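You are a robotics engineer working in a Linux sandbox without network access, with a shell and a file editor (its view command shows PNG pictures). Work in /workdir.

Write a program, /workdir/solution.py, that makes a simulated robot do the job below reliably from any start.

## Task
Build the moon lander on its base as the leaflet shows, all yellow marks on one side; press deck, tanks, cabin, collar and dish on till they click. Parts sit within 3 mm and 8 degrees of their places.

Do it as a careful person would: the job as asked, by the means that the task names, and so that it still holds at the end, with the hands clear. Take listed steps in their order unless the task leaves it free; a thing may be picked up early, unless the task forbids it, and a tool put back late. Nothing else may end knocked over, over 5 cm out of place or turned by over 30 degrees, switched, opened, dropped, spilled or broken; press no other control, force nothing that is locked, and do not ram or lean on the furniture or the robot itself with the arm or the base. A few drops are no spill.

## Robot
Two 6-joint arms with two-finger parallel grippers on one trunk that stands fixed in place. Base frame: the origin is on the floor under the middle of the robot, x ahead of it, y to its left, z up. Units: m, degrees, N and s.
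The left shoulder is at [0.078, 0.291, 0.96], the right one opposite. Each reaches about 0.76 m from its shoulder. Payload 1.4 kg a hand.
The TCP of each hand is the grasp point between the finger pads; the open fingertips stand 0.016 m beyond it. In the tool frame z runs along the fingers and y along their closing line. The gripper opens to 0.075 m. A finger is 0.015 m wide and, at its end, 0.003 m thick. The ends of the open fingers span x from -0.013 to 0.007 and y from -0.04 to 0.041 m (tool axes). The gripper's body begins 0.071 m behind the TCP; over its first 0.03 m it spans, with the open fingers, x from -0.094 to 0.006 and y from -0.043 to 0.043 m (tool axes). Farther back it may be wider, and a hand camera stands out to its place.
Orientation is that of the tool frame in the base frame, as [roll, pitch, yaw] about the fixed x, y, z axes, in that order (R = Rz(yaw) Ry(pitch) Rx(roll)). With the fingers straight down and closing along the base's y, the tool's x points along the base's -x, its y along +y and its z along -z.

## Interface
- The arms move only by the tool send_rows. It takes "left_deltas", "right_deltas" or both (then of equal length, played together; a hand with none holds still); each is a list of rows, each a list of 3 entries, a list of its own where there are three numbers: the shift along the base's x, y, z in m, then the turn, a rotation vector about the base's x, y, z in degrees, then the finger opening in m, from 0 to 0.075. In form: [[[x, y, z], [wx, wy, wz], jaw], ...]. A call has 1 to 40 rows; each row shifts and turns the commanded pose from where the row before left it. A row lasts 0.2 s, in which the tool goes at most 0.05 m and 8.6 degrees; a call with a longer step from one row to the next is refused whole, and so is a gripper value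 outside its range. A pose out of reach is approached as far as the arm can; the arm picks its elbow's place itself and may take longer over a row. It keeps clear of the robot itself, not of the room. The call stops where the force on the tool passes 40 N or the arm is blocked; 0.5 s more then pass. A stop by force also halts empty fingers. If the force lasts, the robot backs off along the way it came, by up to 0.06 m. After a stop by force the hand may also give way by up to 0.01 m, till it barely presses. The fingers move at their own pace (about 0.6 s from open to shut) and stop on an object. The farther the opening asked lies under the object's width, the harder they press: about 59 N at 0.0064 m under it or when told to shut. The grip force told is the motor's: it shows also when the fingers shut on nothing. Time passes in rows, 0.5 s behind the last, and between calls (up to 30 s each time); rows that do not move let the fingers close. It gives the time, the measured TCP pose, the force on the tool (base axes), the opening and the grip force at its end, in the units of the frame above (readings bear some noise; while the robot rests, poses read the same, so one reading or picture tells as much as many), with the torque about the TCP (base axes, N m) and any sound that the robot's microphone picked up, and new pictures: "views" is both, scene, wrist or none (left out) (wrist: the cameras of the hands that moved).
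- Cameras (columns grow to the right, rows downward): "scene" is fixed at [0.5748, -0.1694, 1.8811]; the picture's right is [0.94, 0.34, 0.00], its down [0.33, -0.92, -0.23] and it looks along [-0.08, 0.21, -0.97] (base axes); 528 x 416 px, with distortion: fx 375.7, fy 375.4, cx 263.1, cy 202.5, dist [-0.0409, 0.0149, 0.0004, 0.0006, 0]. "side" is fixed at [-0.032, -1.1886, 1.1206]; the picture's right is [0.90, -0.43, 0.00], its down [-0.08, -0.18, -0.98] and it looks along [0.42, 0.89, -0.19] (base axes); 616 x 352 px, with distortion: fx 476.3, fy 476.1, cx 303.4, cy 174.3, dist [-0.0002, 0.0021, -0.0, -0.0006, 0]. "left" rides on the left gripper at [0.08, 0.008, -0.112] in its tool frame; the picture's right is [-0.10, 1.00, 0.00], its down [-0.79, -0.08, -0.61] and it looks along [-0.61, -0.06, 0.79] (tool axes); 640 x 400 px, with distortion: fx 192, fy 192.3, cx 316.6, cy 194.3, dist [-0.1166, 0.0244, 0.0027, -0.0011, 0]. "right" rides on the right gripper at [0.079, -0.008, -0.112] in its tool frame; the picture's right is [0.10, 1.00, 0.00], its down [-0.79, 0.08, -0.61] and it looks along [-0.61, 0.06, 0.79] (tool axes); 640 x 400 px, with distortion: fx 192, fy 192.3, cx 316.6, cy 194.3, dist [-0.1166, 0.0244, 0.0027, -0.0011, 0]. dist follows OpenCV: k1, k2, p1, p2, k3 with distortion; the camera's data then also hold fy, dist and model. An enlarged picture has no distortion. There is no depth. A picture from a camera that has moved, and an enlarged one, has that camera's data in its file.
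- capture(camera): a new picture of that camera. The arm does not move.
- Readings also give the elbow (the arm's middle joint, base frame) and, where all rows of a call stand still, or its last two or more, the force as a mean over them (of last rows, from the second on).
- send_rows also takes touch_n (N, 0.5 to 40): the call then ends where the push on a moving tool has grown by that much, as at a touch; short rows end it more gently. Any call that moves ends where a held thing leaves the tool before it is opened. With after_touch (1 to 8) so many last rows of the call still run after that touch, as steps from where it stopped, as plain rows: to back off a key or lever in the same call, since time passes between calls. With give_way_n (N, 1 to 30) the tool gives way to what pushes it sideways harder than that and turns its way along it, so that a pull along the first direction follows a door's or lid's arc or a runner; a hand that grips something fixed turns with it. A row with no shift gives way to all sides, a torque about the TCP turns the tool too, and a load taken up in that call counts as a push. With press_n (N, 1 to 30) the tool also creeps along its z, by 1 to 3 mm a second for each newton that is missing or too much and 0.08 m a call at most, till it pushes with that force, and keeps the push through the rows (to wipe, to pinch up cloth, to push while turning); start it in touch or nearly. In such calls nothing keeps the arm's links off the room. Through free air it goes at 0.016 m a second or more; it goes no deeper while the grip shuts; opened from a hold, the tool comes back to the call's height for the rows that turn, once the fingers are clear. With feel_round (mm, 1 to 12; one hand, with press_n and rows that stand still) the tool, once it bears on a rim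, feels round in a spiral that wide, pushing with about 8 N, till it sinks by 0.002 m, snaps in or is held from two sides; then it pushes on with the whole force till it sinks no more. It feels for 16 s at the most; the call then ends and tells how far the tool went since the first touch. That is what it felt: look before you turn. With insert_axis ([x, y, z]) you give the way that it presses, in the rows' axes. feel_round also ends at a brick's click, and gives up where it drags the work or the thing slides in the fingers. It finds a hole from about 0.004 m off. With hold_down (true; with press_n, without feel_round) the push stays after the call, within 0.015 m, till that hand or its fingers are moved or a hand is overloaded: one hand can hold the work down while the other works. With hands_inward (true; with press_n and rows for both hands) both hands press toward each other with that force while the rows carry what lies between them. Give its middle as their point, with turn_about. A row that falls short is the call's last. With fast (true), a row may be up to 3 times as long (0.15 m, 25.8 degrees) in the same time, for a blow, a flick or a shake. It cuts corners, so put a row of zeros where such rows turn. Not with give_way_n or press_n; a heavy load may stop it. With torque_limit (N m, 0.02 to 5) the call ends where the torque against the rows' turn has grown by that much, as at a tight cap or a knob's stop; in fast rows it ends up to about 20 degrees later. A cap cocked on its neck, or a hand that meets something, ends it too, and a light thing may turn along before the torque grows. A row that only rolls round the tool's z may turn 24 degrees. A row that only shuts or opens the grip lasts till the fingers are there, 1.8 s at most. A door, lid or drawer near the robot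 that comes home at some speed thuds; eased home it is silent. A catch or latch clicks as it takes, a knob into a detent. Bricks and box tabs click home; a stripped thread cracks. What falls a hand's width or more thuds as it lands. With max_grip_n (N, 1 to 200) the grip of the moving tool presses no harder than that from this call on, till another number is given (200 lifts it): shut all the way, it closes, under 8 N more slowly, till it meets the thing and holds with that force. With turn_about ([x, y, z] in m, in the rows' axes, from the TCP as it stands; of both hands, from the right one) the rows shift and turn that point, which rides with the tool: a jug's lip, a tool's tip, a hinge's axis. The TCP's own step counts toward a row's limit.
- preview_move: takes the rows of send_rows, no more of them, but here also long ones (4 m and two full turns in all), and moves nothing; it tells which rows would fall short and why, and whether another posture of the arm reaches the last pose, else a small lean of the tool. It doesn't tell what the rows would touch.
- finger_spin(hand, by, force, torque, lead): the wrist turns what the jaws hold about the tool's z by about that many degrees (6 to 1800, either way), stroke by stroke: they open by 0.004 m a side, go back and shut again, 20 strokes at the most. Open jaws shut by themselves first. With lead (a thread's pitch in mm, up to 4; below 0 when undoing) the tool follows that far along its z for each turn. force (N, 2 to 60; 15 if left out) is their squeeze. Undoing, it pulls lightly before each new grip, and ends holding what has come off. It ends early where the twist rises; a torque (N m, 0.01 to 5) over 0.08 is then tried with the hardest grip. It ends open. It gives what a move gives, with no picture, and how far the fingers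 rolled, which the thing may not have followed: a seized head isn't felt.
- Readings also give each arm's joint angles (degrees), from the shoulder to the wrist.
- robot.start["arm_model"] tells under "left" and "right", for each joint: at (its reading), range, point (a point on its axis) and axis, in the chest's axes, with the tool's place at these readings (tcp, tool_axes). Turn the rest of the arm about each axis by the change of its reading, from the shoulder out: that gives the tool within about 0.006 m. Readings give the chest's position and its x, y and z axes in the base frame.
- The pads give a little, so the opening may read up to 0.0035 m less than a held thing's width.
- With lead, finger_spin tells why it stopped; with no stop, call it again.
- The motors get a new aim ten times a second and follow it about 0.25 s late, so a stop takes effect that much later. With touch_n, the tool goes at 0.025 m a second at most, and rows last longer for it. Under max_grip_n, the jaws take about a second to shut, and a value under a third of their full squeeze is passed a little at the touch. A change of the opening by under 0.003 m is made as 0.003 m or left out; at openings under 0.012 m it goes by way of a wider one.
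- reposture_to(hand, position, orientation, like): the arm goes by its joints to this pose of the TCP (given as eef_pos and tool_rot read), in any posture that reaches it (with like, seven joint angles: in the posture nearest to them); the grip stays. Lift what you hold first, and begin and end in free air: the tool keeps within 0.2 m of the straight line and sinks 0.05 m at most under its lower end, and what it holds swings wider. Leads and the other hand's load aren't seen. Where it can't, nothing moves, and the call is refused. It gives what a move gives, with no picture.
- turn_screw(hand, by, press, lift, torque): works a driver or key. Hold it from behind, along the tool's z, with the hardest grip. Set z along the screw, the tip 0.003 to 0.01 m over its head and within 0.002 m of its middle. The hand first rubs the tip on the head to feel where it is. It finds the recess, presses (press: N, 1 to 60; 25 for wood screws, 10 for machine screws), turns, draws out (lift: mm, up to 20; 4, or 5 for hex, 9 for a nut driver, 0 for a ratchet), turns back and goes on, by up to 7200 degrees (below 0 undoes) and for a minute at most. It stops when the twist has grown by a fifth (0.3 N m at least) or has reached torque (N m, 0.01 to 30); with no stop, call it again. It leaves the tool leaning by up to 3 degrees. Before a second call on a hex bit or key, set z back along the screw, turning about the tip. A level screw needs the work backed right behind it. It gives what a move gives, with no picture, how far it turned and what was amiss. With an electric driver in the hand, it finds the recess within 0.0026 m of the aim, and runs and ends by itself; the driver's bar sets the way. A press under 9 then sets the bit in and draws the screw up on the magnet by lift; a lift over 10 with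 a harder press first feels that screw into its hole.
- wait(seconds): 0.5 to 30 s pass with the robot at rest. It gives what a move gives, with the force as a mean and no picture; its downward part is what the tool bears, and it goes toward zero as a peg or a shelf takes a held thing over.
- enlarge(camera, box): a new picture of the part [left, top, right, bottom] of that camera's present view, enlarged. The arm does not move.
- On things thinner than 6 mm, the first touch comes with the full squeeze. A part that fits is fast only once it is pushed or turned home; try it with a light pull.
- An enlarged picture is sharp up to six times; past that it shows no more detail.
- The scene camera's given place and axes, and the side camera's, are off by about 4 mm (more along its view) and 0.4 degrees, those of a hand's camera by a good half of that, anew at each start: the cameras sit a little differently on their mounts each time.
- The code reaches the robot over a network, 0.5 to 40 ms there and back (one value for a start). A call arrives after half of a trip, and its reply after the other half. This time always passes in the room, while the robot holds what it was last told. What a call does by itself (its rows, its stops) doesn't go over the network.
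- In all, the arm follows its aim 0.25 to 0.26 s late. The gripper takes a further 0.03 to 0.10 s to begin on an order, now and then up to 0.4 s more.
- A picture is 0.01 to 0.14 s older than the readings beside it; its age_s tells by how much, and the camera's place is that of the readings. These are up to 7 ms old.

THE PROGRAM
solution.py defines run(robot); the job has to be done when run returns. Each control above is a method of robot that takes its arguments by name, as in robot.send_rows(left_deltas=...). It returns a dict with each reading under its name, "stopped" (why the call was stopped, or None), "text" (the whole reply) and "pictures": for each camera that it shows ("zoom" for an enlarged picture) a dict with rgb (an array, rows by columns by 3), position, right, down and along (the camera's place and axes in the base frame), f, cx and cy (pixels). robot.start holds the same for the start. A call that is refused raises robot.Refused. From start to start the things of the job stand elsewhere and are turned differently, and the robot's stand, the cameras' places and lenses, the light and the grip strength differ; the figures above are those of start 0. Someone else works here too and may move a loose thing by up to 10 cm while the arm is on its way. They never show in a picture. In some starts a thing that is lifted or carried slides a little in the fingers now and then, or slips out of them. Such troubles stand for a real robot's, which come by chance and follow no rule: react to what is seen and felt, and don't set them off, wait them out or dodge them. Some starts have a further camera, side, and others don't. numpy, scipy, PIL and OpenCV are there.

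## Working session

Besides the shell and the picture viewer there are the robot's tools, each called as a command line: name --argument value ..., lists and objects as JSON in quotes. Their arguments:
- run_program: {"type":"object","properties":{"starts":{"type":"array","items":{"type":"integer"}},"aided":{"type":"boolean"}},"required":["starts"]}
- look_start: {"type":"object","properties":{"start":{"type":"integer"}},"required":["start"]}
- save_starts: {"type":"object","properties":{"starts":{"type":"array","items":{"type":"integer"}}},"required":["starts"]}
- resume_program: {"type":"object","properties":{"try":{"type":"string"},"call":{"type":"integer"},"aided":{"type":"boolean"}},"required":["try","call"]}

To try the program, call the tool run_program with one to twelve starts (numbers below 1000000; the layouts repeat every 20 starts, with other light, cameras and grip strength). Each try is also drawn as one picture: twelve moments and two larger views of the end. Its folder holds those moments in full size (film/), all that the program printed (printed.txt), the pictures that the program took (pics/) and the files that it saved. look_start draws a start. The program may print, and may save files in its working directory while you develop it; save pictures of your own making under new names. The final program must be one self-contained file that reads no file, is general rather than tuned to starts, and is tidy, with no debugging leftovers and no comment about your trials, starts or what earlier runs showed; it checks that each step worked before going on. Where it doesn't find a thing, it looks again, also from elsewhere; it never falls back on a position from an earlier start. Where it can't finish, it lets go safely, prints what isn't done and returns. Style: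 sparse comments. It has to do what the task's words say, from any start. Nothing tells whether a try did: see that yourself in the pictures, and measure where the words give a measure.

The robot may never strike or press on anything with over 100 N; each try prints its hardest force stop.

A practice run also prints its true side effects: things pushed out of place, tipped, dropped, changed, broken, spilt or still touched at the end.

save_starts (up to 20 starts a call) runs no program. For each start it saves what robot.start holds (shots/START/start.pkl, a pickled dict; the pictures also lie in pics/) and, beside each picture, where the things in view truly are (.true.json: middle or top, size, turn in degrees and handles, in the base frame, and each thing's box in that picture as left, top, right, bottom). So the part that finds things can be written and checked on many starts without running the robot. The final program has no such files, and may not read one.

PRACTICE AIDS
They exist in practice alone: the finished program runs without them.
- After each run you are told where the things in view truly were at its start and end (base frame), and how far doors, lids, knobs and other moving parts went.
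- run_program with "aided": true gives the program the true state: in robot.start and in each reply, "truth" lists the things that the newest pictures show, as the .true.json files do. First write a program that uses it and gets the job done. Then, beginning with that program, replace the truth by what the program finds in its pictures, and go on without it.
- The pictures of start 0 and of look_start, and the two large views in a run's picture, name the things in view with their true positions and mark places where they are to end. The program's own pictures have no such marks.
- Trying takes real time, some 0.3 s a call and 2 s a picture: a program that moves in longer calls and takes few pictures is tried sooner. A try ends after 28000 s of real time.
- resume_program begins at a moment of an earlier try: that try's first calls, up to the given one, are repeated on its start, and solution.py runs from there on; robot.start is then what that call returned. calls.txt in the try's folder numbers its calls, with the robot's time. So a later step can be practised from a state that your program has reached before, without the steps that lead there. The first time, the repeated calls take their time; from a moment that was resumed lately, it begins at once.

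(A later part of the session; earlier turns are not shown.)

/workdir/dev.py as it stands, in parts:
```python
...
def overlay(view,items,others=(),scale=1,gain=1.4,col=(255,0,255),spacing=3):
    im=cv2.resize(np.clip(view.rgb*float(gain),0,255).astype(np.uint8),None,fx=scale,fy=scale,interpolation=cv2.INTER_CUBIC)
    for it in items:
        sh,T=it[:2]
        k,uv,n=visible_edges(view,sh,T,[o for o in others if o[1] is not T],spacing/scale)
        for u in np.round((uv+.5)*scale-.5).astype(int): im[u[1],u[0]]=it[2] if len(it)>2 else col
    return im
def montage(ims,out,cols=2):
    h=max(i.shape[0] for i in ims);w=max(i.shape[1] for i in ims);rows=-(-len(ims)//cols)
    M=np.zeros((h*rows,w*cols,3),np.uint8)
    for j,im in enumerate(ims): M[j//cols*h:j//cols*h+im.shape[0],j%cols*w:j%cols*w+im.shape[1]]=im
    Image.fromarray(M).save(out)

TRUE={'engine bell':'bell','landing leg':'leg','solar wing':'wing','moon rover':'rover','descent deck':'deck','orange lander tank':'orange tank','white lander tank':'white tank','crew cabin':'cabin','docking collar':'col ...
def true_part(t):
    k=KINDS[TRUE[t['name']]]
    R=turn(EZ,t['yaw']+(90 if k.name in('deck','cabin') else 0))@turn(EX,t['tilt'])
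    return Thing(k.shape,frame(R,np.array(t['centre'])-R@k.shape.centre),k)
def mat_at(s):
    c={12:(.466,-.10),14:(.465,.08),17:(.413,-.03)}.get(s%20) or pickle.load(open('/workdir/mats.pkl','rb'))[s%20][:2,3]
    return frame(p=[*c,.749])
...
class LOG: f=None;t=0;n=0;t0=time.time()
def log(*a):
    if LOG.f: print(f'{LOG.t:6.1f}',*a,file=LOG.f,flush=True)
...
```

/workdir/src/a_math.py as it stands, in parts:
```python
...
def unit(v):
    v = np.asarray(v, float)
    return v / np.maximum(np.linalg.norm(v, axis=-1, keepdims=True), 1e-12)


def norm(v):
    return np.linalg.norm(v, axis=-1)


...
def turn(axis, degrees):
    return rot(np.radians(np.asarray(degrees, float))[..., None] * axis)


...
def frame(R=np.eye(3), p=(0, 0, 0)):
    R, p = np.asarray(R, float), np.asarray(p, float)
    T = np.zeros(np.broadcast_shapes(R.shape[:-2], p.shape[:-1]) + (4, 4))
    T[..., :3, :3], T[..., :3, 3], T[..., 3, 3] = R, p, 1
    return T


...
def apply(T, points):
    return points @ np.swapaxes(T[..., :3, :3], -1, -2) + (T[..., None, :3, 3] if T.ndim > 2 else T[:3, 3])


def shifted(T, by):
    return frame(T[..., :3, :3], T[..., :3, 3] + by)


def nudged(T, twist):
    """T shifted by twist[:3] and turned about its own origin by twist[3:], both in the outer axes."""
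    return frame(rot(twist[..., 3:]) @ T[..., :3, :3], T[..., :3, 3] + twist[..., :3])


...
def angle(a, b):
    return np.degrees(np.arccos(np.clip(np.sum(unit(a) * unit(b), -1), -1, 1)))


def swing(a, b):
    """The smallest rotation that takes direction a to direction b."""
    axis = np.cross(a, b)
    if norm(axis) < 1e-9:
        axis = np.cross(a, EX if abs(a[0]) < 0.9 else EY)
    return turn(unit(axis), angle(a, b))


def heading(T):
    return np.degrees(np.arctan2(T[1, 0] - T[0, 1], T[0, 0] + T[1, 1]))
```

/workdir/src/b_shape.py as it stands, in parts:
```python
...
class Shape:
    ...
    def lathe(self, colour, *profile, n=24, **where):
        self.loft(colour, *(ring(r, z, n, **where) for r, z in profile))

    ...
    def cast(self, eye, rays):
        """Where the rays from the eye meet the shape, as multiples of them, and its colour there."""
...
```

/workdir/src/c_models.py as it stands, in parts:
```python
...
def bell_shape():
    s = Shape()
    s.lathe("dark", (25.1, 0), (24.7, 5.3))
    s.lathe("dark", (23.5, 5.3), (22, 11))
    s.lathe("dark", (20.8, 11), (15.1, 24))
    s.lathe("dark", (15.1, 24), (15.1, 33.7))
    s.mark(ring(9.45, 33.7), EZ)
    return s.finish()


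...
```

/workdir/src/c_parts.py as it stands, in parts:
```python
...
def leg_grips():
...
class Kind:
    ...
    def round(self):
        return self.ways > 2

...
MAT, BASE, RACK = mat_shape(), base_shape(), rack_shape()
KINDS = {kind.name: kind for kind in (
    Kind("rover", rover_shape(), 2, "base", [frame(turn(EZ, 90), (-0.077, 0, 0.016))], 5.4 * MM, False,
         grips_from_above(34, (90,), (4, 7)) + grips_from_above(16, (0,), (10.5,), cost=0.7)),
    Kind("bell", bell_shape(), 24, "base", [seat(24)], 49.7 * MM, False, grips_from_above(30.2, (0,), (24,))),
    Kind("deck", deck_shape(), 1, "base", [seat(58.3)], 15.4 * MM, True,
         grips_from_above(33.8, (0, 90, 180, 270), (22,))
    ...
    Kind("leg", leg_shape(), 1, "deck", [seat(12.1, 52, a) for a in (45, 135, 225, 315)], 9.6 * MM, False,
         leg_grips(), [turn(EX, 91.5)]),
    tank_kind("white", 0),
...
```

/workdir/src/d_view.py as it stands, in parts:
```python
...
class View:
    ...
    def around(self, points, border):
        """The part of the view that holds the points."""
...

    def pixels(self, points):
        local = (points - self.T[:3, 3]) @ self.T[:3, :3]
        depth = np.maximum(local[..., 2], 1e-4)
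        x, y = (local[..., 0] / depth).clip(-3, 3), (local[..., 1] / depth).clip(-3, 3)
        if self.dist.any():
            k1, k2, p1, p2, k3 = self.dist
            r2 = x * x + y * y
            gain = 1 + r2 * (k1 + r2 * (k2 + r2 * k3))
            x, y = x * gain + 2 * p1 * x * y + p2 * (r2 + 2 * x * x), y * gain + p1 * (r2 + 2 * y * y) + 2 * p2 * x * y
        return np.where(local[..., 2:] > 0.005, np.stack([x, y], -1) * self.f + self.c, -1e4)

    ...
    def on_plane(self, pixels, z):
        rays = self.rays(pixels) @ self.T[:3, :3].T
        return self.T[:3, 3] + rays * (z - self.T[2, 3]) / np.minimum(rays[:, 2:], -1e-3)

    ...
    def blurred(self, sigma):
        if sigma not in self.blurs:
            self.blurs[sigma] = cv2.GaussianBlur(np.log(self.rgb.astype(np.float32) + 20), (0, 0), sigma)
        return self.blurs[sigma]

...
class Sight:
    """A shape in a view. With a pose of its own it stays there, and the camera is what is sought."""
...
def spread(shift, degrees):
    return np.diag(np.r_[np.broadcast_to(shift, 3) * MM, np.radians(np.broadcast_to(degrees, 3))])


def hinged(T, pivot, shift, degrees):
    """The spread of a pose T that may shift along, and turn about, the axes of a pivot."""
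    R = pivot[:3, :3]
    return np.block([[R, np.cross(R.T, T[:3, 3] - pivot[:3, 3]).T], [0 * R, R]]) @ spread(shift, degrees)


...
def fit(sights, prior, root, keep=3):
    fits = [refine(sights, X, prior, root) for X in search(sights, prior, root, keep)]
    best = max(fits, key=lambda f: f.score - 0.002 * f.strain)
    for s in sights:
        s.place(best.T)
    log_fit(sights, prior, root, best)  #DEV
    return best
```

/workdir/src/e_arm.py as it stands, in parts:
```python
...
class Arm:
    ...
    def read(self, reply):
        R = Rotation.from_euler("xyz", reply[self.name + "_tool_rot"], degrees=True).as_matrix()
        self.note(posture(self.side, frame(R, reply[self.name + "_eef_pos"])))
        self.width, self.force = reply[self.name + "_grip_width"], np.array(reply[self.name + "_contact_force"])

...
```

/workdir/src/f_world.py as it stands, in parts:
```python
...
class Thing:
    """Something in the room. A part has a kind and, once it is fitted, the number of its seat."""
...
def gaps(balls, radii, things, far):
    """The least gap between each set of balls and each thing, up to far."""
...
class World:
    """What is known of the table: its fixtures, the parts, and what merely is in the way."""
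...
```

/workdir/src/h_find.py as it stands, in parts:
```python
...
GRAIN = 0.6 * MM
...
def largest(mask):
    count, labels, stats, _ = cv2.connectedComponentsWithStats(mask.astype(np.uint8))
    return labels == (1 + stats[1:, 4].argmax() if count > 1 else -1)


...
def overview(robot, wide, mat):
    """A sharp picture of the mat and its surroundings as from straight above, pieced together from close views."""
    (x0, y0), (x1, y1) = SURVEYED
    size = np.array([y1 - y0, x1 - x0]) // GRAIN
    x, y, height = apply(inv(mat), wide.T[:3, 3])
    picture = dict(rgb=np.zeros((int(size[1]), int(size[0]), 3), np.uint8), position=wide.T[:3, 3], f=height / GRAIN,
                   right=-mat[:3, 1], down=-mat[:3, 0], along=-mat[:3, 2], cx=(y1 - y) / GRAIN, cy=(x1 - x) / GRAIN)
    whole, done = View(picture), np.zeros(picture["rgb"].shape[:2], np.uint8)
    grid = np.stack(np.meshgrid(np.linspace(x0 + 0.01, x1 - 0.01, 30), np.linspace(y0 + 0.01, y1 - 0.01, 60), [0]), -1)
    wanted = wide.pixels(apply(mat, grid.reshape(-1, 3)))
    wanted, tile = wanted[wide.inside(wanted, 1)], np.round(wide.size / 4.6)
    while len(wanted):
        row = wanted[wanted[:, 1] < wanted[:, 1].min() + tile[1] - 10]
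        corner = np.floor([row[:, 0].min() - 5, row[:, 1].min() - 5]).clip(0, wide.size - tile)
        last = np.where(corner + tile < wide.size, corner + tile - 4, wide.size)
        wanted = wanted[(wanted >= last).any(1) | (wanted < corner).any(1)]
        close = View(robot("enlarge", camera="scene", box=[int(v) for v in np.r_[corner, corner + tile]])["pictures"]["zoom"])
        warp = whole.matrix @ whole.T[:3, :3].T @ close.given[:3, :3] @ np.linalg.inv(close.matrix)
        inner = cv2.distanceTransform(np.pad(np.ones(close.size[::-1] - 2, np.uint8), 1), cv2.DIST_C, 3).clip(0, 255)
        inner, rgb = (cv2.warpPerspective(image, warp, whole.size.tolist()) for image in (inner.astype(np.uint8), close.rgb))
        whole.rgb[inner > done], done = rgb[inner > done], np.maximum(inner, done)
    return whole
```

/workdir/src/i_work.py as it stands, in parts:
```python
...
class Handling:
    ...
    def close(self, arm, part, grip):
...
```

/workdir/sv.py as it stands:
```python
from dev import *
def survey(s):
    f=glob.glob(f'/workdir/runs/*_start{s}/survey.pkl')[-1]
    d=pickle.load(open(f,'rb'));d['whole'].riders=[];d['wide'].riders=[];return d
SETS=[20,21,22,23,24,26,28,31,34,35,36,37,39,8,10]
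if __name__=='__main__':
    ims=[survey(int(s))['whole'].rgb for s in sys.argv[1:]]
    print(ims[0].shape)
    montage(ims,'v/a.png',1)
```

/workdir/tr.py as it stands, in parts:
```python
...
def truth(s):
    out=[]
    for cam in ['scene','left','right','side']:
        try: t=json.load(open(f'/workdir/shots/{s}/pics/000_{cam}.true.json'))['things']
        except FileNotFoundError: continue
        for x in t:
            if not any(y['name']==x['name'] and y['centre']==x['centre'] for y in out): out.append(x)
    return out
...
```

```bash
cd /workdir; python - <<'E'
p='src/h_find.py';s=open(p).read()
s=s.replace('''        warp = whole.matrix''','''        (left, top), (right, bottom) = corner.astype(int), (corner + tile).astype(int)
        exposed = cv2.convertScaleAbs(close.rgb, alpha=wide.rgb[top:bottom, left:right].mean() / close.rgb.mean())
        warp = whole.matrix''').replace("(inner.astype(np.uint8), close.rgb)","(inner.astype(np.uint8), exposed)")
open(p,'w').write(s)
p='src/c_models.py';s=open(p).read()
s=s.replace('s.lathe("dark", (15.1, 24), (15.1, 33.7))','s.lathe("chrome", (15.1, 24), (15.1, 33.7))')
open(p,'w').write(s)
E
cat > src/h_scan.py <<'E'


# Ranges of brightness, red less green and blue less green, in logarithms, once the light is allowed for.
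PALETTE = {
    "table": [(-0.55, 0.45, 0.22, 0.32, -0.19, -0.10)],
    "mat": [(-0.8, 0.2, -0.38, -0.12, 0.09, 0.19)],
    "label": [(0.2, 0.7, 0.1, 0.22, -0.2, -0.06), (-1.4, 0.2, 0.05, 0.22, -0.15, 0.1)],
    "moon": [(-0.35, 0.32, 0.13, 0.18, 0.01, 0.06)],
    "wood": [(-0.9, 0.45, 0.18, 0.38, -0.35, -0.15)],
    "white": [(-0.15, 1.0, 0.06, 0.19, -0.03, 0.14)],
    "cream": [(-0.35, 0.8, 0.11, 0.2, -0.08, 0.03)],
    "grey": [(-0.2, 0.5, 0.08, 0.15, 0.07, 0.13)],
    "chrome": [(-1.6, 1.0, -0.08, 0.2, -0.04, 0.18)],
    "dark": [(-1.8, -0.1, -0.1, 0.18, 0.02, 0.18)],
    "gold": [(-1.2, 0.6, -0.15, 0.45, -1.3, -0.36), (-1.4, -0.7, -0.2, 0.2, -0.4, -0.15)],
    "yellow": [(-0.6, 0.5, 0.1, 0.38, -1.4, -0.55)],
    "orange": [(-0.7, 0.25, 0.55, 0.95, -0.95, -0.2)],
    "red": [(-0.5, 0.25, 0.65, 1.2, -0.08, 0.1)],
    "copper": [(-0.8, 0.25, 0.37, 0.5, -0.3, -0.14)],
    "blue": [(-0.7, 1.0, -0.15, 0.14, 0.22, 0.75), (0.4, 1.0, 0.0, 0.14, 0.1, 0.3)]}
COLOURS = list(PALETTE)
MAT_TONE, TABLE_TONE = np.array([[-0.16, -0.26, 0.15], [0.16, 0.27, -0.15]], np.float32)
OUTLOOKS = np.array([turn(EZ, 137.508 * k) @ [np.sqrt(1 - z * z), 0, z] for k, z in enumerate(np.linspace(-1, 1, 130))])


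def likeness(tones, colour):
    ranges = np.array(PALETTE[colour], np.float32)
    off = [np.maximum(np.maximum(r[::2] - tones, tones - r[1::2]), 0) * np.float32([8, 36, 36]) for r in ranges]
    return np.exp(-np.min([np.einsum("...c,...c", d, d) for d in off], 0))


def grown(mask, by):
    return cv2.dilate(mask.astype(np.uint8), cv2.getStructuringElement(cv2.MORPH_ELLIPSE, (2 * by + 1,) * 2)) > 0


def filled(mask):
    hull = cv2.convexHull(np.argwhere(mask)[:, ::-1].astype(np.int32)) if mask.any() else np.zeros((1, 2), np.int32)
    return cv2.fillConvexPoly(np.zeros(mask.shape, np.uint8), hull, 1) > 0


@functools.cache
def looks(shape, count=48):
    """For each outlook, points of the surface that show, their colours, and the area of the whole.
    Small patches of colour get more than their share of the points."""
    step, out = min(shape.radius / 16, 0.0018), []
    grid = np.stack(np.meshgrid(*[np.arange(-shape.radius, shape.radius, step)] * 2, [-1]), -1).reshape(-1, 3)
    for outlook in OUTLOOKS:
        eye, rays = shape.centre + outlook, grid @ swing(EZ, outlook).T
        depth, colours = shape.cast(eye, rays)
        hit = np.flatnonzero(np.isfinite(depth))
        codes = np.array([COLOURS.index(c) for c in colours[hit]])
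        order = np.argsort(codes, kind="stable")
        share = np.cumsum(np.bincount(codes)[codes[order]] ** -0.4)
        k = order[np.searchsorted(share, (np.arange(count) + np.arange(count) * 0.618 % 1) / count * share[-1])]
        out.append((outlook + rays[hit[k]] * depth[hit[k], None], codes[k], len(hit) * step ** 2))
    return [np.array(v) for v in zip(*out)]


def attitudes(kind):
    """Orientations in which to look for a part: its usual ones, and all others more coarsely."""
    if kind.round:
        return np.array([swing(EZ, up) for up in OUTLOOKS] + [turn(EZ, a) @ R for R in kind.rests[1:] for a in range(0, 360, 15)])
    return np.array([turn(EZ, a) @ swing(up, EZ) for up in OUTLOOKS for a in range(0, 360, 18)]
                    + [turn(EZ, a) @ R for R in kind.rests for a in range(0, 360, 8)])


def unrest(kind, R):
    """By how many degrees orientations differ from the nearest in which the part usually lies."""
    ups = np.array([rest[2] for rest in kind.rests])
    if kind.round:
        return abs(angle(R[..., None, 2, :], EZ) - angle(ups, EZ)).min(-1)
    return angle(R[..., None, 2, :], ups).min(-1)


class Scan:
    """A view from above, with the evidence at each pixel that a part of each colour lies there."""

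    def __init__(self, view, world, known):
        self.view, self.world, self.known = view, world, list(known)
        self.small = small = view.halved()
        image = small.blurred(0.5)
        tones = np.dstack([image.mean(2), image[..., 0] - image[..., 1], image[..., 2] - image[..., 1]])
        self.depth, codes = np.full(tones.shape[:2], np.inf), np.zeros(tones.shape[:2], int)
        for thing in known:
            at, depth, colours = self.rendered(thing)
            nearer = depth < self.depth[at]
            self.depth[at], codes[at] = np.where(nearer, depth, self.depth[at]), np.where(nearer, colours, codes[at])
        shown = ~grown(small.rgb.max(2) == 0, 2)
        tones -= np.median(tones[shown & (codes == COLOURS.index("mat"))], 0) - MAT_TONE
        table = (likeness(tones, "table") > 0.5) & (codes == 0)
        if table.sum() > 1000:
            tones -= (np.median(tones[table], 0) - TABLE_TONE) / 2
        self.like = np.array([likeness(tones, colour) for colour in COLOURS])
        self.plain = np.max([self.like[k] * grown(codes == k, 2) for k in np.unique(codes)], 0)
        self.plain[grown(cv2.Canny(codes.astype(np.uint8) * 15, 1, 1), 1) & (self.like[COLOURS.index("dark")] > 0.5)] = 1
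        flat = cv2.morphologyEx((self.like[:2].max(0) > 0.6).astype(np.uint8), cv2.MORPH_OPEN, np.ones((9, 9)))
        self.open = filled(largest(grown(flat, 8)) & (flat > 0)) & shown
        self.cover = self.depth < small.T[2, 3] - world.mat.T[2, 3] - 0.02
        self.weigh()

    def weigh(self):
        against = (1 - self.like) * (0.4 + 0.6 * self.plain) * np.where(self.cover, 0.15, 1).astype(np.float32)
        self.evidence = np.where(self.open, self.like * (1 - self.plain) - against, np.float32(-0.15))
        self.blurs = {}

    def rendered(self, thing):
        """The pixels that a thing covers, how far below the camera it is there, and its colours."""
        view = self.small
        uv = view.pixels(thing.corners)
        low, high = (np.clip(v, 0, view.size).astype(int) for v in (uv.min(0), uv.max(0) + 2))
        rows, columns = np.mgrid[low[1]:high[1], low[0]:high[0]].reshape(2, -1)
        rays, T = view.rays(np.c_[columns, rows]), inv(thing.T) @ view.T
        depth, colours = thing.shape.cast(T[:3, 3], rays / rays[:, 2:] @ T[:3, :3].T)
        hit = np.isfinite(depth)
        return (rows[hit], columns[hit]), depth[hit], np.array([COLOURS.index(c) for c in colours[hit]], int)

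    def claim(self, part):
        mask = np.zeros(self.open.shape, bool)
        mask[self.rendered(part)[0]] = True
        self.open &= ~grown(mask, 1)
        self.evidence[:, ~self.open] = -0.15
        self.known.append(part)
        self.blurs = {}

    def blobs(self, colours, least):
        """Patches of these colours that nothing explains."""
        mask = self.evidence[colours].max(0) > 0.4
        count, labels = cv2.connectedComponents(grown(cv2.medianBlur(mask.astype(np.uint8), 3), 4).astype(np.uint8))
        sizes = np.bincount(labels[mask], minlength=count) * (2 * GRAIN) ** 2
        return [(labels == k) & mask for k in range(1, count) if sizes[k] > least]

    def merit(self, kind, R, centres, blur):
        """How well the colours fit a part in each orientation R, for each of the points that go with it."""
        if blur not in self.blurs:
            self.blurs[blur] = np.array([cv2.GaussianBlur(e, (0, 0), blur) for e in self.evidence])
        view, (_, height, width) = self.small, self.evidence.shape
        middle = centres.mean(-2)
        outlook = (np.einsum("nji,nj->ni", R, view.T[:3, 3] - middle * np.ones((len(R), 1))) @ OUTLOOKS.T).argmax(1)
        points, codes, area = (v[outlook] for v in looks(kind.shape))
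        anchor = view.pixels(middle)[..., None, :]
        pixels = np.rint(view.pixels(middle[..., None, :] + points @ R.transpose(0, 2, 1))).astype(np.int32)
        index = (codes * height + pixels[..., 1]) * width + pixels[..., 0]
        shifts = np.rint(view.pixels(centres) - anchor).astype(np.int32) @ [1, width]
        shifts = np.broadcast_to(shifts, (len(R), shifts.shape[-1]))
        means = [self.blurs[blur].take(index[k:k + 60, None] + shifts[k:k + 60, :, None], mode="clip").mean(2)
                 for k in range(0, len(R), 60)]
        size = np.sqrt(area / looks(kind.shape)[2].mean()) * (1 - np.minimum(unrest(kind, R), 30) / 400)
        return np.vstack(means) * size[:, None]

    def guesses(self, kind, blob):
        """The poses, all unlike, that fit the colours of a blob best, each with its merit."""
        rng, shape = np.random.default_rng(0), kind.shape
        step = int(np.clip(shape.radius / (20 * GRAIN), 2, 5))
        pixels = np.argwhere(grown(blob, int(shape.radius / (10 * GRAIN)))[::step, ::step])[:, ::-1] * step
        below = self.depth[blob]
        level = self.view.T[2, 3] - np.median(below) if np.isfinite(below).mean() > 0.5 else self.world.mat.T[2, 3]
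        centres, R = self.small.on_plane(pixels, level + 0.4 * shape.radius), attitudes(kind)
        merit = self.merit(kind, R, centres, 0.75 * step)
        best = np.argsort(-merit.max(1))[:40]
        R, centres = R[best], centres[merit[best].argmax(1)]
        for size in (1, 1, 0.7, 0.7, 0.5, 0.5, 0.3, 0.3):
            twist = rng.normal(size=(len(R), 24, 6)) * size * [0.002, 0.002, 0, 0.12, 0.12, 0.09] * rng.random((len(R), 24, 1))
            twist[:, 0] = 0
            T = nudged(frame(R, centres)[:, None], twist)
            merit = self.merit(kind, T[..., :3, :3].reshape(-1, 3, 3), T[..., :3, 3].reshape(-1, 1, 3), 1.0).reshape(len(R), -1)
            T = T[np.arange(len(R)), merit.argmax(1)]
            R, centres = T[:, :3, :3], T[:, :3, 3]
        chosen, axes = [], [2] if kind.round else [0, 1, 2]
        for k in np.argsort(-merit.max(1)):
            if all(angle(R[k].T[axes], U[:3, :3].T[axes]).max() > 16 or norm(apply(U, shape.centre) - centres[k]) > 0.008
                   for _, U in chosen):
                chosen.append((merit[k].max(), frame(R[k], centres[k] - R[k] @ shape.centre)))
        return chosen

    def grounded(self, kind, T):
        """The pose moved along the line of sight to the lowest place that has room for the part."""
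        points = apply(T, kind.shape.points[kind.shape.lot < 200 / len(kind.shape.lot)])
        ray = self.view.T[:3, 3] - apply(T, kind.shape.centre)
        rises = self.world.mat.T[2, 3] + MAT.low[2] - points[:, 2].min() + np.arange(0, 0.13, 0.001)
        shifts = rises[:, None] * ray / ray[2]
        fixed = [thing for thing in self.known if not thing.kind or thing.seat is not None]
        gap = gaps(points + shifts[:, None], np.zeros(len(points)), fixed, 0.001).min(1)
        return shifted(T, shifts[np.argmax(gap > -0.0035)] + 0.0015 * ray / ray[2] * (gap[0] < -0.0035))

    def judged(self, kind, T, shift=2.0, degrees=6.0):
        """The part fitted to the picture near a pose, with a score from its edges and colours."""
        part = Thing(kind.shape, T, kind)
        others = [(thing.shape, thing.T, 0.0) for thing in self.known[1:]]
        sights = [Sight(self.view.around(part.corners, 30), kind.shape, others)]
        found = fit(sights, T, hinged(T, frame(p=part.centre), [shift, shift, 1], degrees), 2)
        part.T = found.T
        at, depth, codes = self.rendered(part)
        shows = self.open[at] & (depth < self.depth[at] + 0.004)
        colour = self.evidence[codes, *at][shows].sum() / max(shows.sum(), 0.5 * len(shows), 1)
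        part.why = found.score, colour  #DEV
        return found.score + colour - min(unrest(kind, found.T[:3, :3]), 30) / 600, part

    def best_in(self, kind, guesses):
        guesses = [T for merit, T in guesses[:5] if merit > 0.7 * guesses[0][0]]
        if kind.name in ("deck", "cabin"):
            guesses += [guesses[0] @ frame(turn(EZ, 180))]
        score, part = max((self.judged(kind, self.grounded(kind, T)) for T in guesses), key=lambda pair: pair[0])
        R, up = part.T[:3, :3], part.T[2, :3]
        tries = [R]
        if unrest(kind, R) < 12:
            rest = min(kind.rests, key=lambda rest: angle(rest[2], EZ * up[2] + norm(up[:2]) * unit(rest[2] * [1, 1, 0]) if kind.round else up))
            aim = unit(up * [1, 1, 0]) * norm(rest[2, :2]) + rest[2, 2] * EZ if kind.round else rest[2]
            tries.append(swing(R @ aim, EZ) @ R)
        fits = [self.judged(kind, self.grounded(kind, frame(U, part.centre - U @ kind.shape.centre)), 1.0, degrees)
                for U, degrees in zip(tries, (3.0, [0.1, 0.1, 3.0]))]
        return fits[-1] if fits[-1][0] > fits[0][0] - 0.03 else fits[0]

    def find(self, kind, count):
        """Up to so many parts of a kind."""
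        _, codes, area = looks(kind.shape)
        colours = np.flatnonzero(np.bincount(codes.ravel()) > 0.08 * codes.size)
        found, guesses, fits = [], {}, {}
        while len(found) < count:
            keys = []
            for blob in self.blobs(colours, 0.2 * np.median(area)):
                keys.append(np.flatnonzero(blob).tobytes())
                if keys[-1] not in guesses:
                    guesses[keys[-1]] = self.guesses(kind, blob)
            keys.sort(key=lambda key: -guesses[key][0][0])
            for key in keys[:count - len(found) + 1]:
                if key not in fits and guesses[key][0][0] > max(0.6 * guesses[keys[0]][0][0], 0.05):
                    fits[key] = self.best_in(kind, guesses[key])
            score, part = max((fits[key] for key in keys if key in fits), key=lambda pair: pair[0], default=(0, None))
            log("  found", kind.name, round(score, 2), part and np.round(part.why, 2), [round(float(guesses[k][0][0]), 2) for k in keys], [round(float(fits[k][0]), 2) for k in keys if k in fits])  #DEV
            if score < 0.6:
                break
            found.append(part)
            self.claim(part)
        return found
E
python - <<'E'
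p='/workdir/src/d_view.py';s=open(p).read()
s=s.replace('''    def pixels(self, points):''','''    def halved(self):
        view = copy.copy(self)
        view.size, view.f, view.c, view.blurs = self.size // 2, self.f / 2, (self.c - 0.5) / 2, {}
        view.rgb = cv2.resize(self.rgb[:2 * view.size[1], :2 * view.size[0]], view.size.tolist(), interpolation=cv2.INTER_AREA)
        return view

    def pixels(self, points):''')
open(p,'w').write(s)
p='/workdir/src/c_parts.py';s=open(p).read()
s=s.replace("leg_grips(), [turn(EX, 91.5)])","leg_grips(), [turn(EX, 91.5), np.eye(3)])")
open(p,'w').write(s)
E
cat > ds.py <<'E'
from sv import *
from tr import truth
import dev
dev.LOG.f=sys.stdout if os.environ.get('V') else None;dev.LOG.fits=0
ORDER=['deck','cabin','wing','bell','dish','orange tank','white tank','rover','collar','leg']
def detect(s):
    d=survey(s);whole,mat=d['whole'],d['mat']
    w=World(Thing(MAT,mat),Thing(BASE,mat@frame(p=[.03,0,0])),Thing(RACK,mat@frame(p=[.115,-.27,0])))
    whole.T=fit([Sight(whole,t.shape,[],t.T) for t in w.fixtures],whole.T,spread(6,.4)).T
    t0=time.time();S=Scan(whole,w,w.fixtures);tt=[time.time()-t0]
    ev=np.clip(S.evidence.max(0)*127+127,0,255).astype(np.uint8);Image.fromarray(ev).save('v/ev.png')
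    for n in ORDER:
        t0=time.time();w.parts+=S.find(KINDS[n],len(KINDS[n].seats));tt.append(time.time()-t0)
    print(s,'n',len(w.parts),'times',np.round(tt,1))
    return whole,w
if __name__=='__main__':
  ims=[]
  for s in map(int,sys.argv[1:]):
    whole,w=detect(s);shift=w.mat.T[:3,3]-mat_at(s)[:3,3]
    for t in truth(s%20):
        c=np.array(t['centre'])+shift;k=TRUE[t['name']];P=[p for p in w.parts if p.kind.name==k]
        if not P: print('   MISSING',k);continue
        p=min(P,key=lambda p:norm(p.centre-c));e=(p.centre-c)/MM;tilt=angle(p.T[:3,2],EZ)
        bad=norm(e[:2])>5 or abs(e[2])>3 or abs(tilt-t['tilt'])>4 or (k in('deck','cabin','wing') and abs((heading(p.T)-heading(true_part(t).T)+180)%360-180)>5)
        if bad or os.environ.get('V'): print('  ','BAD' if bad else '',k,np.round(e,1),'tilt',round(tilt),t['tilt'],'up',np.round(p.T[2,:3],2),np.round(p.why,2))
    pickle.dump([(p.kind.name,p.T) for p in w.parts],open(f'v/parts{s}.pkl','wb'))
    ims.append(overlay(whole,[(p.shape,p.T) for p in w.parts],[(t.shape,t.T,0) for t in (w.rack,w.base)],gain=1.1)[150:880])
  montage(ims[:3],'v/a.png',1)
E
V=1 python ds.py 34
```

```text
   0.0   found deck 1.46 [0.57 0.89] [1.09, 0.03, -0.08] [1.46]
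   0.0   found cabin 1.58 [0.68 0.9 ] [0.89, 0.82, 0.14, 0.08, -0.14, -0.22, -0.24] [1.58, 1.04]
   0.0   found wing 1.07 [0.78 0.29] [1.24, 1.23, 0.47, 0.37, 0.26, 0.21, 0.21, 0.17, 0.17] [1.07, 0.98]
   0.0   found wing 0.98 [0.78 0.19] [1.23, 0.47, 0.37, 0.26, 0.21, 0.21, 0.17, 0.17] [0.98]
   0.0   found bell 1.44 [0.69 0.75] [0.76, 0.72, 0.5, 0.22, -0.06, -0.07, -0.11] [1.44, 0.88]
   0.0   found dish 1.78 [0.8  0.98] [1.09, 1.04, 0.67, 0.61, 0.53, 0.19, 0.08, 0.03, 0.01] [1.14, 1.78]
   0.0   found orange tank 1.81 [0.88 0.93] [0.82, 0.81] [1.78, 1.81]
   0.0   found orange tank 1.78 [0.84 0.96] [0.82] [1.78]
   0.0   found white tank 1.81 [0.85 0.98] [1.02, 0.86, 0.86, 0.34, 0.17, 0.11, 0.0] [1.28, 1.8, 1.81]
   0.0   found white tank 1.8 [0.83 0.99] [1.02, 0.86, 0.34, 0.17, 0.11, 0.0] [1.28, 1.8]
   0.0   found rover 1.04 [0.33 0.76] [0.86, 0.56, 0.5, 0.35, 0.29, 0.28, -0.13] [1.04, 0.72]
   0.0   found collar 1.59 [0.79 0.82] [0.83, 0.23, 0.1, 0.06, -0.09, -0.17, -0.18, -0.3, -0.32] [1.59]
   0.0   found leg 1.37 [0.64 0.74] [0.65, 0.63, 0.46, 0.46, 0.04] [1.37, 1.18, 0.86, 1.18]
   0.0   found leg 1.18 [0.62 0.58] [0.63, 0.46, 0.46, 0.04] [1.18, 0.86, 1.18]
   0.0   found leg 1.18 [0.43 0.8 ] [0.63, 0.46, 0.04] [1.18, 0.86]
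   0.0   found leg 1.18 [0.61 0.59] [0.5, 0.46, 0.04] [1.18, 0.86]
34 n 16 times [0.4 2.  2.7 3.1 1.2 0.9 0.4 1.2 4.6 1.1 3.7]
   BAD bell [ -5.7 -19.2  -8.8] tilt 1 0 up [ 0.02 -0.01  1.  ] [0.69 0.75]
   BAD leg [  7.8 -31.5  21.7] tilt 32 81 up [-0.51  0.1   0.85] [0.43 0.8 ]
   BAD leg [ -5.4 -21.9  -5.7] tilt 93 97 up [-0.22  0.97 -0.06] [0.61 0.59]
   BAD leg [ -5.3 -20.2  -0.5] tilt 91 90 up [-0.22  0.97 -0.02] [0.62 0.58]
   BAD leg [ -5.9 -20.   -1.4] tilt 97 98 up [ 0.04  0.99 -0.12] [0.64 0.74]
   BAD wing [ -5.4 -21.8  -8.8] tilt 0 0 up [0. 0. 1.] [0.78 0.19]
   BAD wing [ -5.8 -20.9  -8.7] tilt 0 0 up [-0.  0.  1.] [0.78 0.29]
   BAD rover [299.9 -24.2   1.9] tilt 112 0 up [ 0.86 -0.34 -0.38] [0.33 0.76]
   BAD deck [ -4.6 -19.6  -4.9] tilt 0 0 up [0. 0. 1.] [0.57 0.89]
   BAD orange tank [ -5.2 -17.8  -7.2] tilt 12 0 up [-0.02  0.2   0.98] [0.84 0.96]
   BAD orange tank [ -5.2 -19.1  -9. ] tilt 0 0 up [0. 0. 1.] [0.88 0.93]
   BAD white tank [ -4.7 -17.6  -7.3] tilt 12 0 up [0.01 0.21 0.98] [0.83 0.99]
   BAD white tank [ -6.1 -18.6  -7.6] tilt 8 0 up [-0.14  0.02  0.99] [0.85 0.98]
   BAD cabin [ -4.3 -18.2  -8.2] tilt 0 0 up [-0.  0.  1.] [0.68 0.9 ]
   BAD collar [ -5.7 -22.2  -5.5] tilt 15 0 up [-0.03 -0.25  0.97] [0.79 0.82]
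   BAD dish [ -5.6 -22.6  -8.3] tilt 0 0 up [-0. -0.  1.] [0.8  0.98]
```

```bash
cd /workdir; python - <<'E'
p='src/h_scan.py';s=open(p).read()
s=s.replace('''        gap = gaps(points + shifts[:, None], np.zeros(len(points)), fixed, 0.001).min(1)
        return shifted(T, shifts[np.argmax(gap > -0.0035)] + 0.0015 * ray / ray[2] * (gap[0] < -0.0035))
''','''        give = [0.0002 if thing.shape in (MAT, BASE) else 0.003 for thing in fixed]
        free = (gaps(points + shifts[:, None], np.zeros(len(points)), fixed, 0.001) + give).min(1) > 0
        return shifted(T, shifts[free.argmax()])
''')
open(p,'w').write(s)
p='ds.py';s=open(p).read()
s=s.replace("shift=w.mat.T[:3,3]-mat_at(s)[:3,3]","shift=np.median([min((p.centre-t['centre'] for p in w.parts if p.kind.name==TRUE[t['name']]),key=norm,default=np.zeros(3)) for t in truth(s%20)],0);shift[2]=w.mat.T[2,3]-.749")
open(p,'w').write(s)
E
V=1 python ds.py 34
```

```text
   0.0   found deck 1.55 [0.67 0.88] [1.09, 0.03, -0.08] [1.55]
   0.0   found cabin 1.58 [0.69 0.89] [0.89, 0.82, 0.14, 0.08, -0.14, -0.22, -0.24] [1.58, 1.04]
   0.0   found wing 1.78 [0.79 0.98] [1.24, 1.23, 0.47, 0.37, 0.26, 0.21, 0.21, 0.17, 0.17] [1.77, 1.78]
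   0.0   found wing 1.77 [0.8  0.97] [1.24, 0.47, 0.37, 0.26, 0.21, 0.21, 0.17, 0.17] [1.77]
   0.0   found bell 1.38 [0.65 0.73] [0.76, 0.72, 0.5, 0.22, -0.06, -0.07, -0.11] [1.38, 0.88]
   0.0   found dish 1.8 [0.83 0.98] [1.09, 1.04, 0.67, 0.61, 0.53, 0.19, 0.08, 0.03, 0.01] [1.14, 1.8]
   0.0   found orange tank 1.87 [0.94 0.94] [0.82, 0.81] [1.8, 1.87]
   0.0   found orange tank 1.8 [0.85 0.97] [0.82] [1.8]
   0.0   found white tank 1.83 [0.85 1.  ] [1.02, 0.86, 0.86, 0.34, 0.17, 0.11, 0.0] [1.28, 1.83, 1.82]
   0.0   found white tank 1.82 [0.85 0.98] [1.02, 0.86, 0.34, 0.17, 0.11, 0.0] [1.28, 1.82]
   0.0   found rover 1.04 [0.33 0.76] [0.86, 0.56, 0.5, 0.35, 0.29, 0.28, -0.13] [1.04, 0.58]
   0.0   found collar 1.57 [0.79 0.81] [0.83, 0.23, 0.1, 0.06, -0.09, -0.17, -0.18, -0.3, -0.32] [1.57]
   0.0   found leg 1.36 [0.64 0.73] [0.65, 0.63, 0.46, 0.46, 0.04] [1.36, 1.12, 0.86, 1.18]
   0.0   found leg 1.18 [0.62 0.58] [0.63, 0.46, 0.46, 0.04] [1.12, 0.86, 1.18]
   0.0   found leg 1.12 [0.43 0.74] [0.63, 0.46, 0.04] [1.12, 0.86]
   0.0   found leg 1.17 [0.62 0.57] [0.5, 0.46, 0.04] [1.17, 0.86]
34 n 16 times [0.4 2.1 2.8 3.1 1.1 0.9 0.5 1.  4.7 0.8 4.1]
    bell [ 0.1  0.  -0.3] tilt 0 0 up [ 0. -0.  1.] [0.65 0.73]
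   BAD leg [-13.5 -29.    0.2] tilt 94 81 up [-0.2   0.98 -0.08] [0.62 0.57]
    leg [-0.5  0.   2.2] tilt 94 97 up [-0.2   0.98 -0.08] [0.62 0.57]
    leg [-0.5 -0.2  0.4] tilt 91 90 up [-0.22  0.97 -0.02] [0.62 0.58]
    leg [-0.9  0.4  0.7] tilt 97 98 up [ 0.04  0.99 -0.13] [0.64 0.73]
    wing [-0.2 -0.4 -0.1] tilt 0 0 up [0. 0. 1.] [0.79 0.98]
    wing [ 0.2  0.4 -0.1] tilt 0 0 up [-0.  0.  1.] [0.8  0.97]
   BAD rover [304.8  -4.6   1.9] tilt 112 0 up [ 0.86 -0.34 -0.38] [0.33 0.76]
   BAD deck [ 0.2 -0.5  3.3] tilt 0 0 up [0. 0. 1.] [0.67 0.88]
   BAD orange tank [0.3 0.4 1.8] tilt 11 0 up [-0.03  0.2   0.98] [0.85 0.97]
   BAD orange tank [ 0.2 -0.   1.3] tilt 8 0 up [-0.11  0.08  0.99] [0.94 0.94]
   BAD white tank [0.4 0.4 1.7] tilt 12 0 up [-0.    0.21  0.98] [0.85 1.  ]
   BAD white tank [-0.1  0.2  1.3] tilt 8 0 up [-0.13  0.03  0.99] [0.85 0.98]
    cabin [ 0.4 -0.2  0.4] tilt 0 0 up [-0.  0.  1.] [0.69 0.89]
   BAD collar [-0.4 -0.1  3.7] tilt 14 0 up [-0.04 -0.24  0.97] [0.79 0.81]
    dish [-0.4  0.   0.7] tilt 0 0 up [0. 0. 1.] [0.83 0.98]
```

View /workdir/v/ev.png

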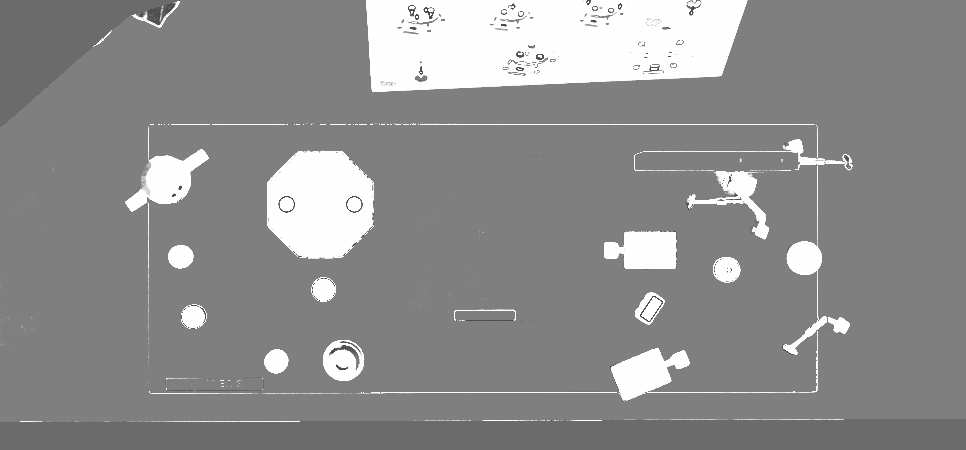

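```bash
cd /workdir; cat > lf.py <<'E'
from sv import *
ims=[]
for s in [21,35,26,39,28,31]:
    d=survey(s);ims.append(cv2.resize(d['wide'].rgb,None,fx=1.2,fy=1.2))
montage(ims,'v/a.png',3)
E
python lf.py
```

```text
(no output)
```

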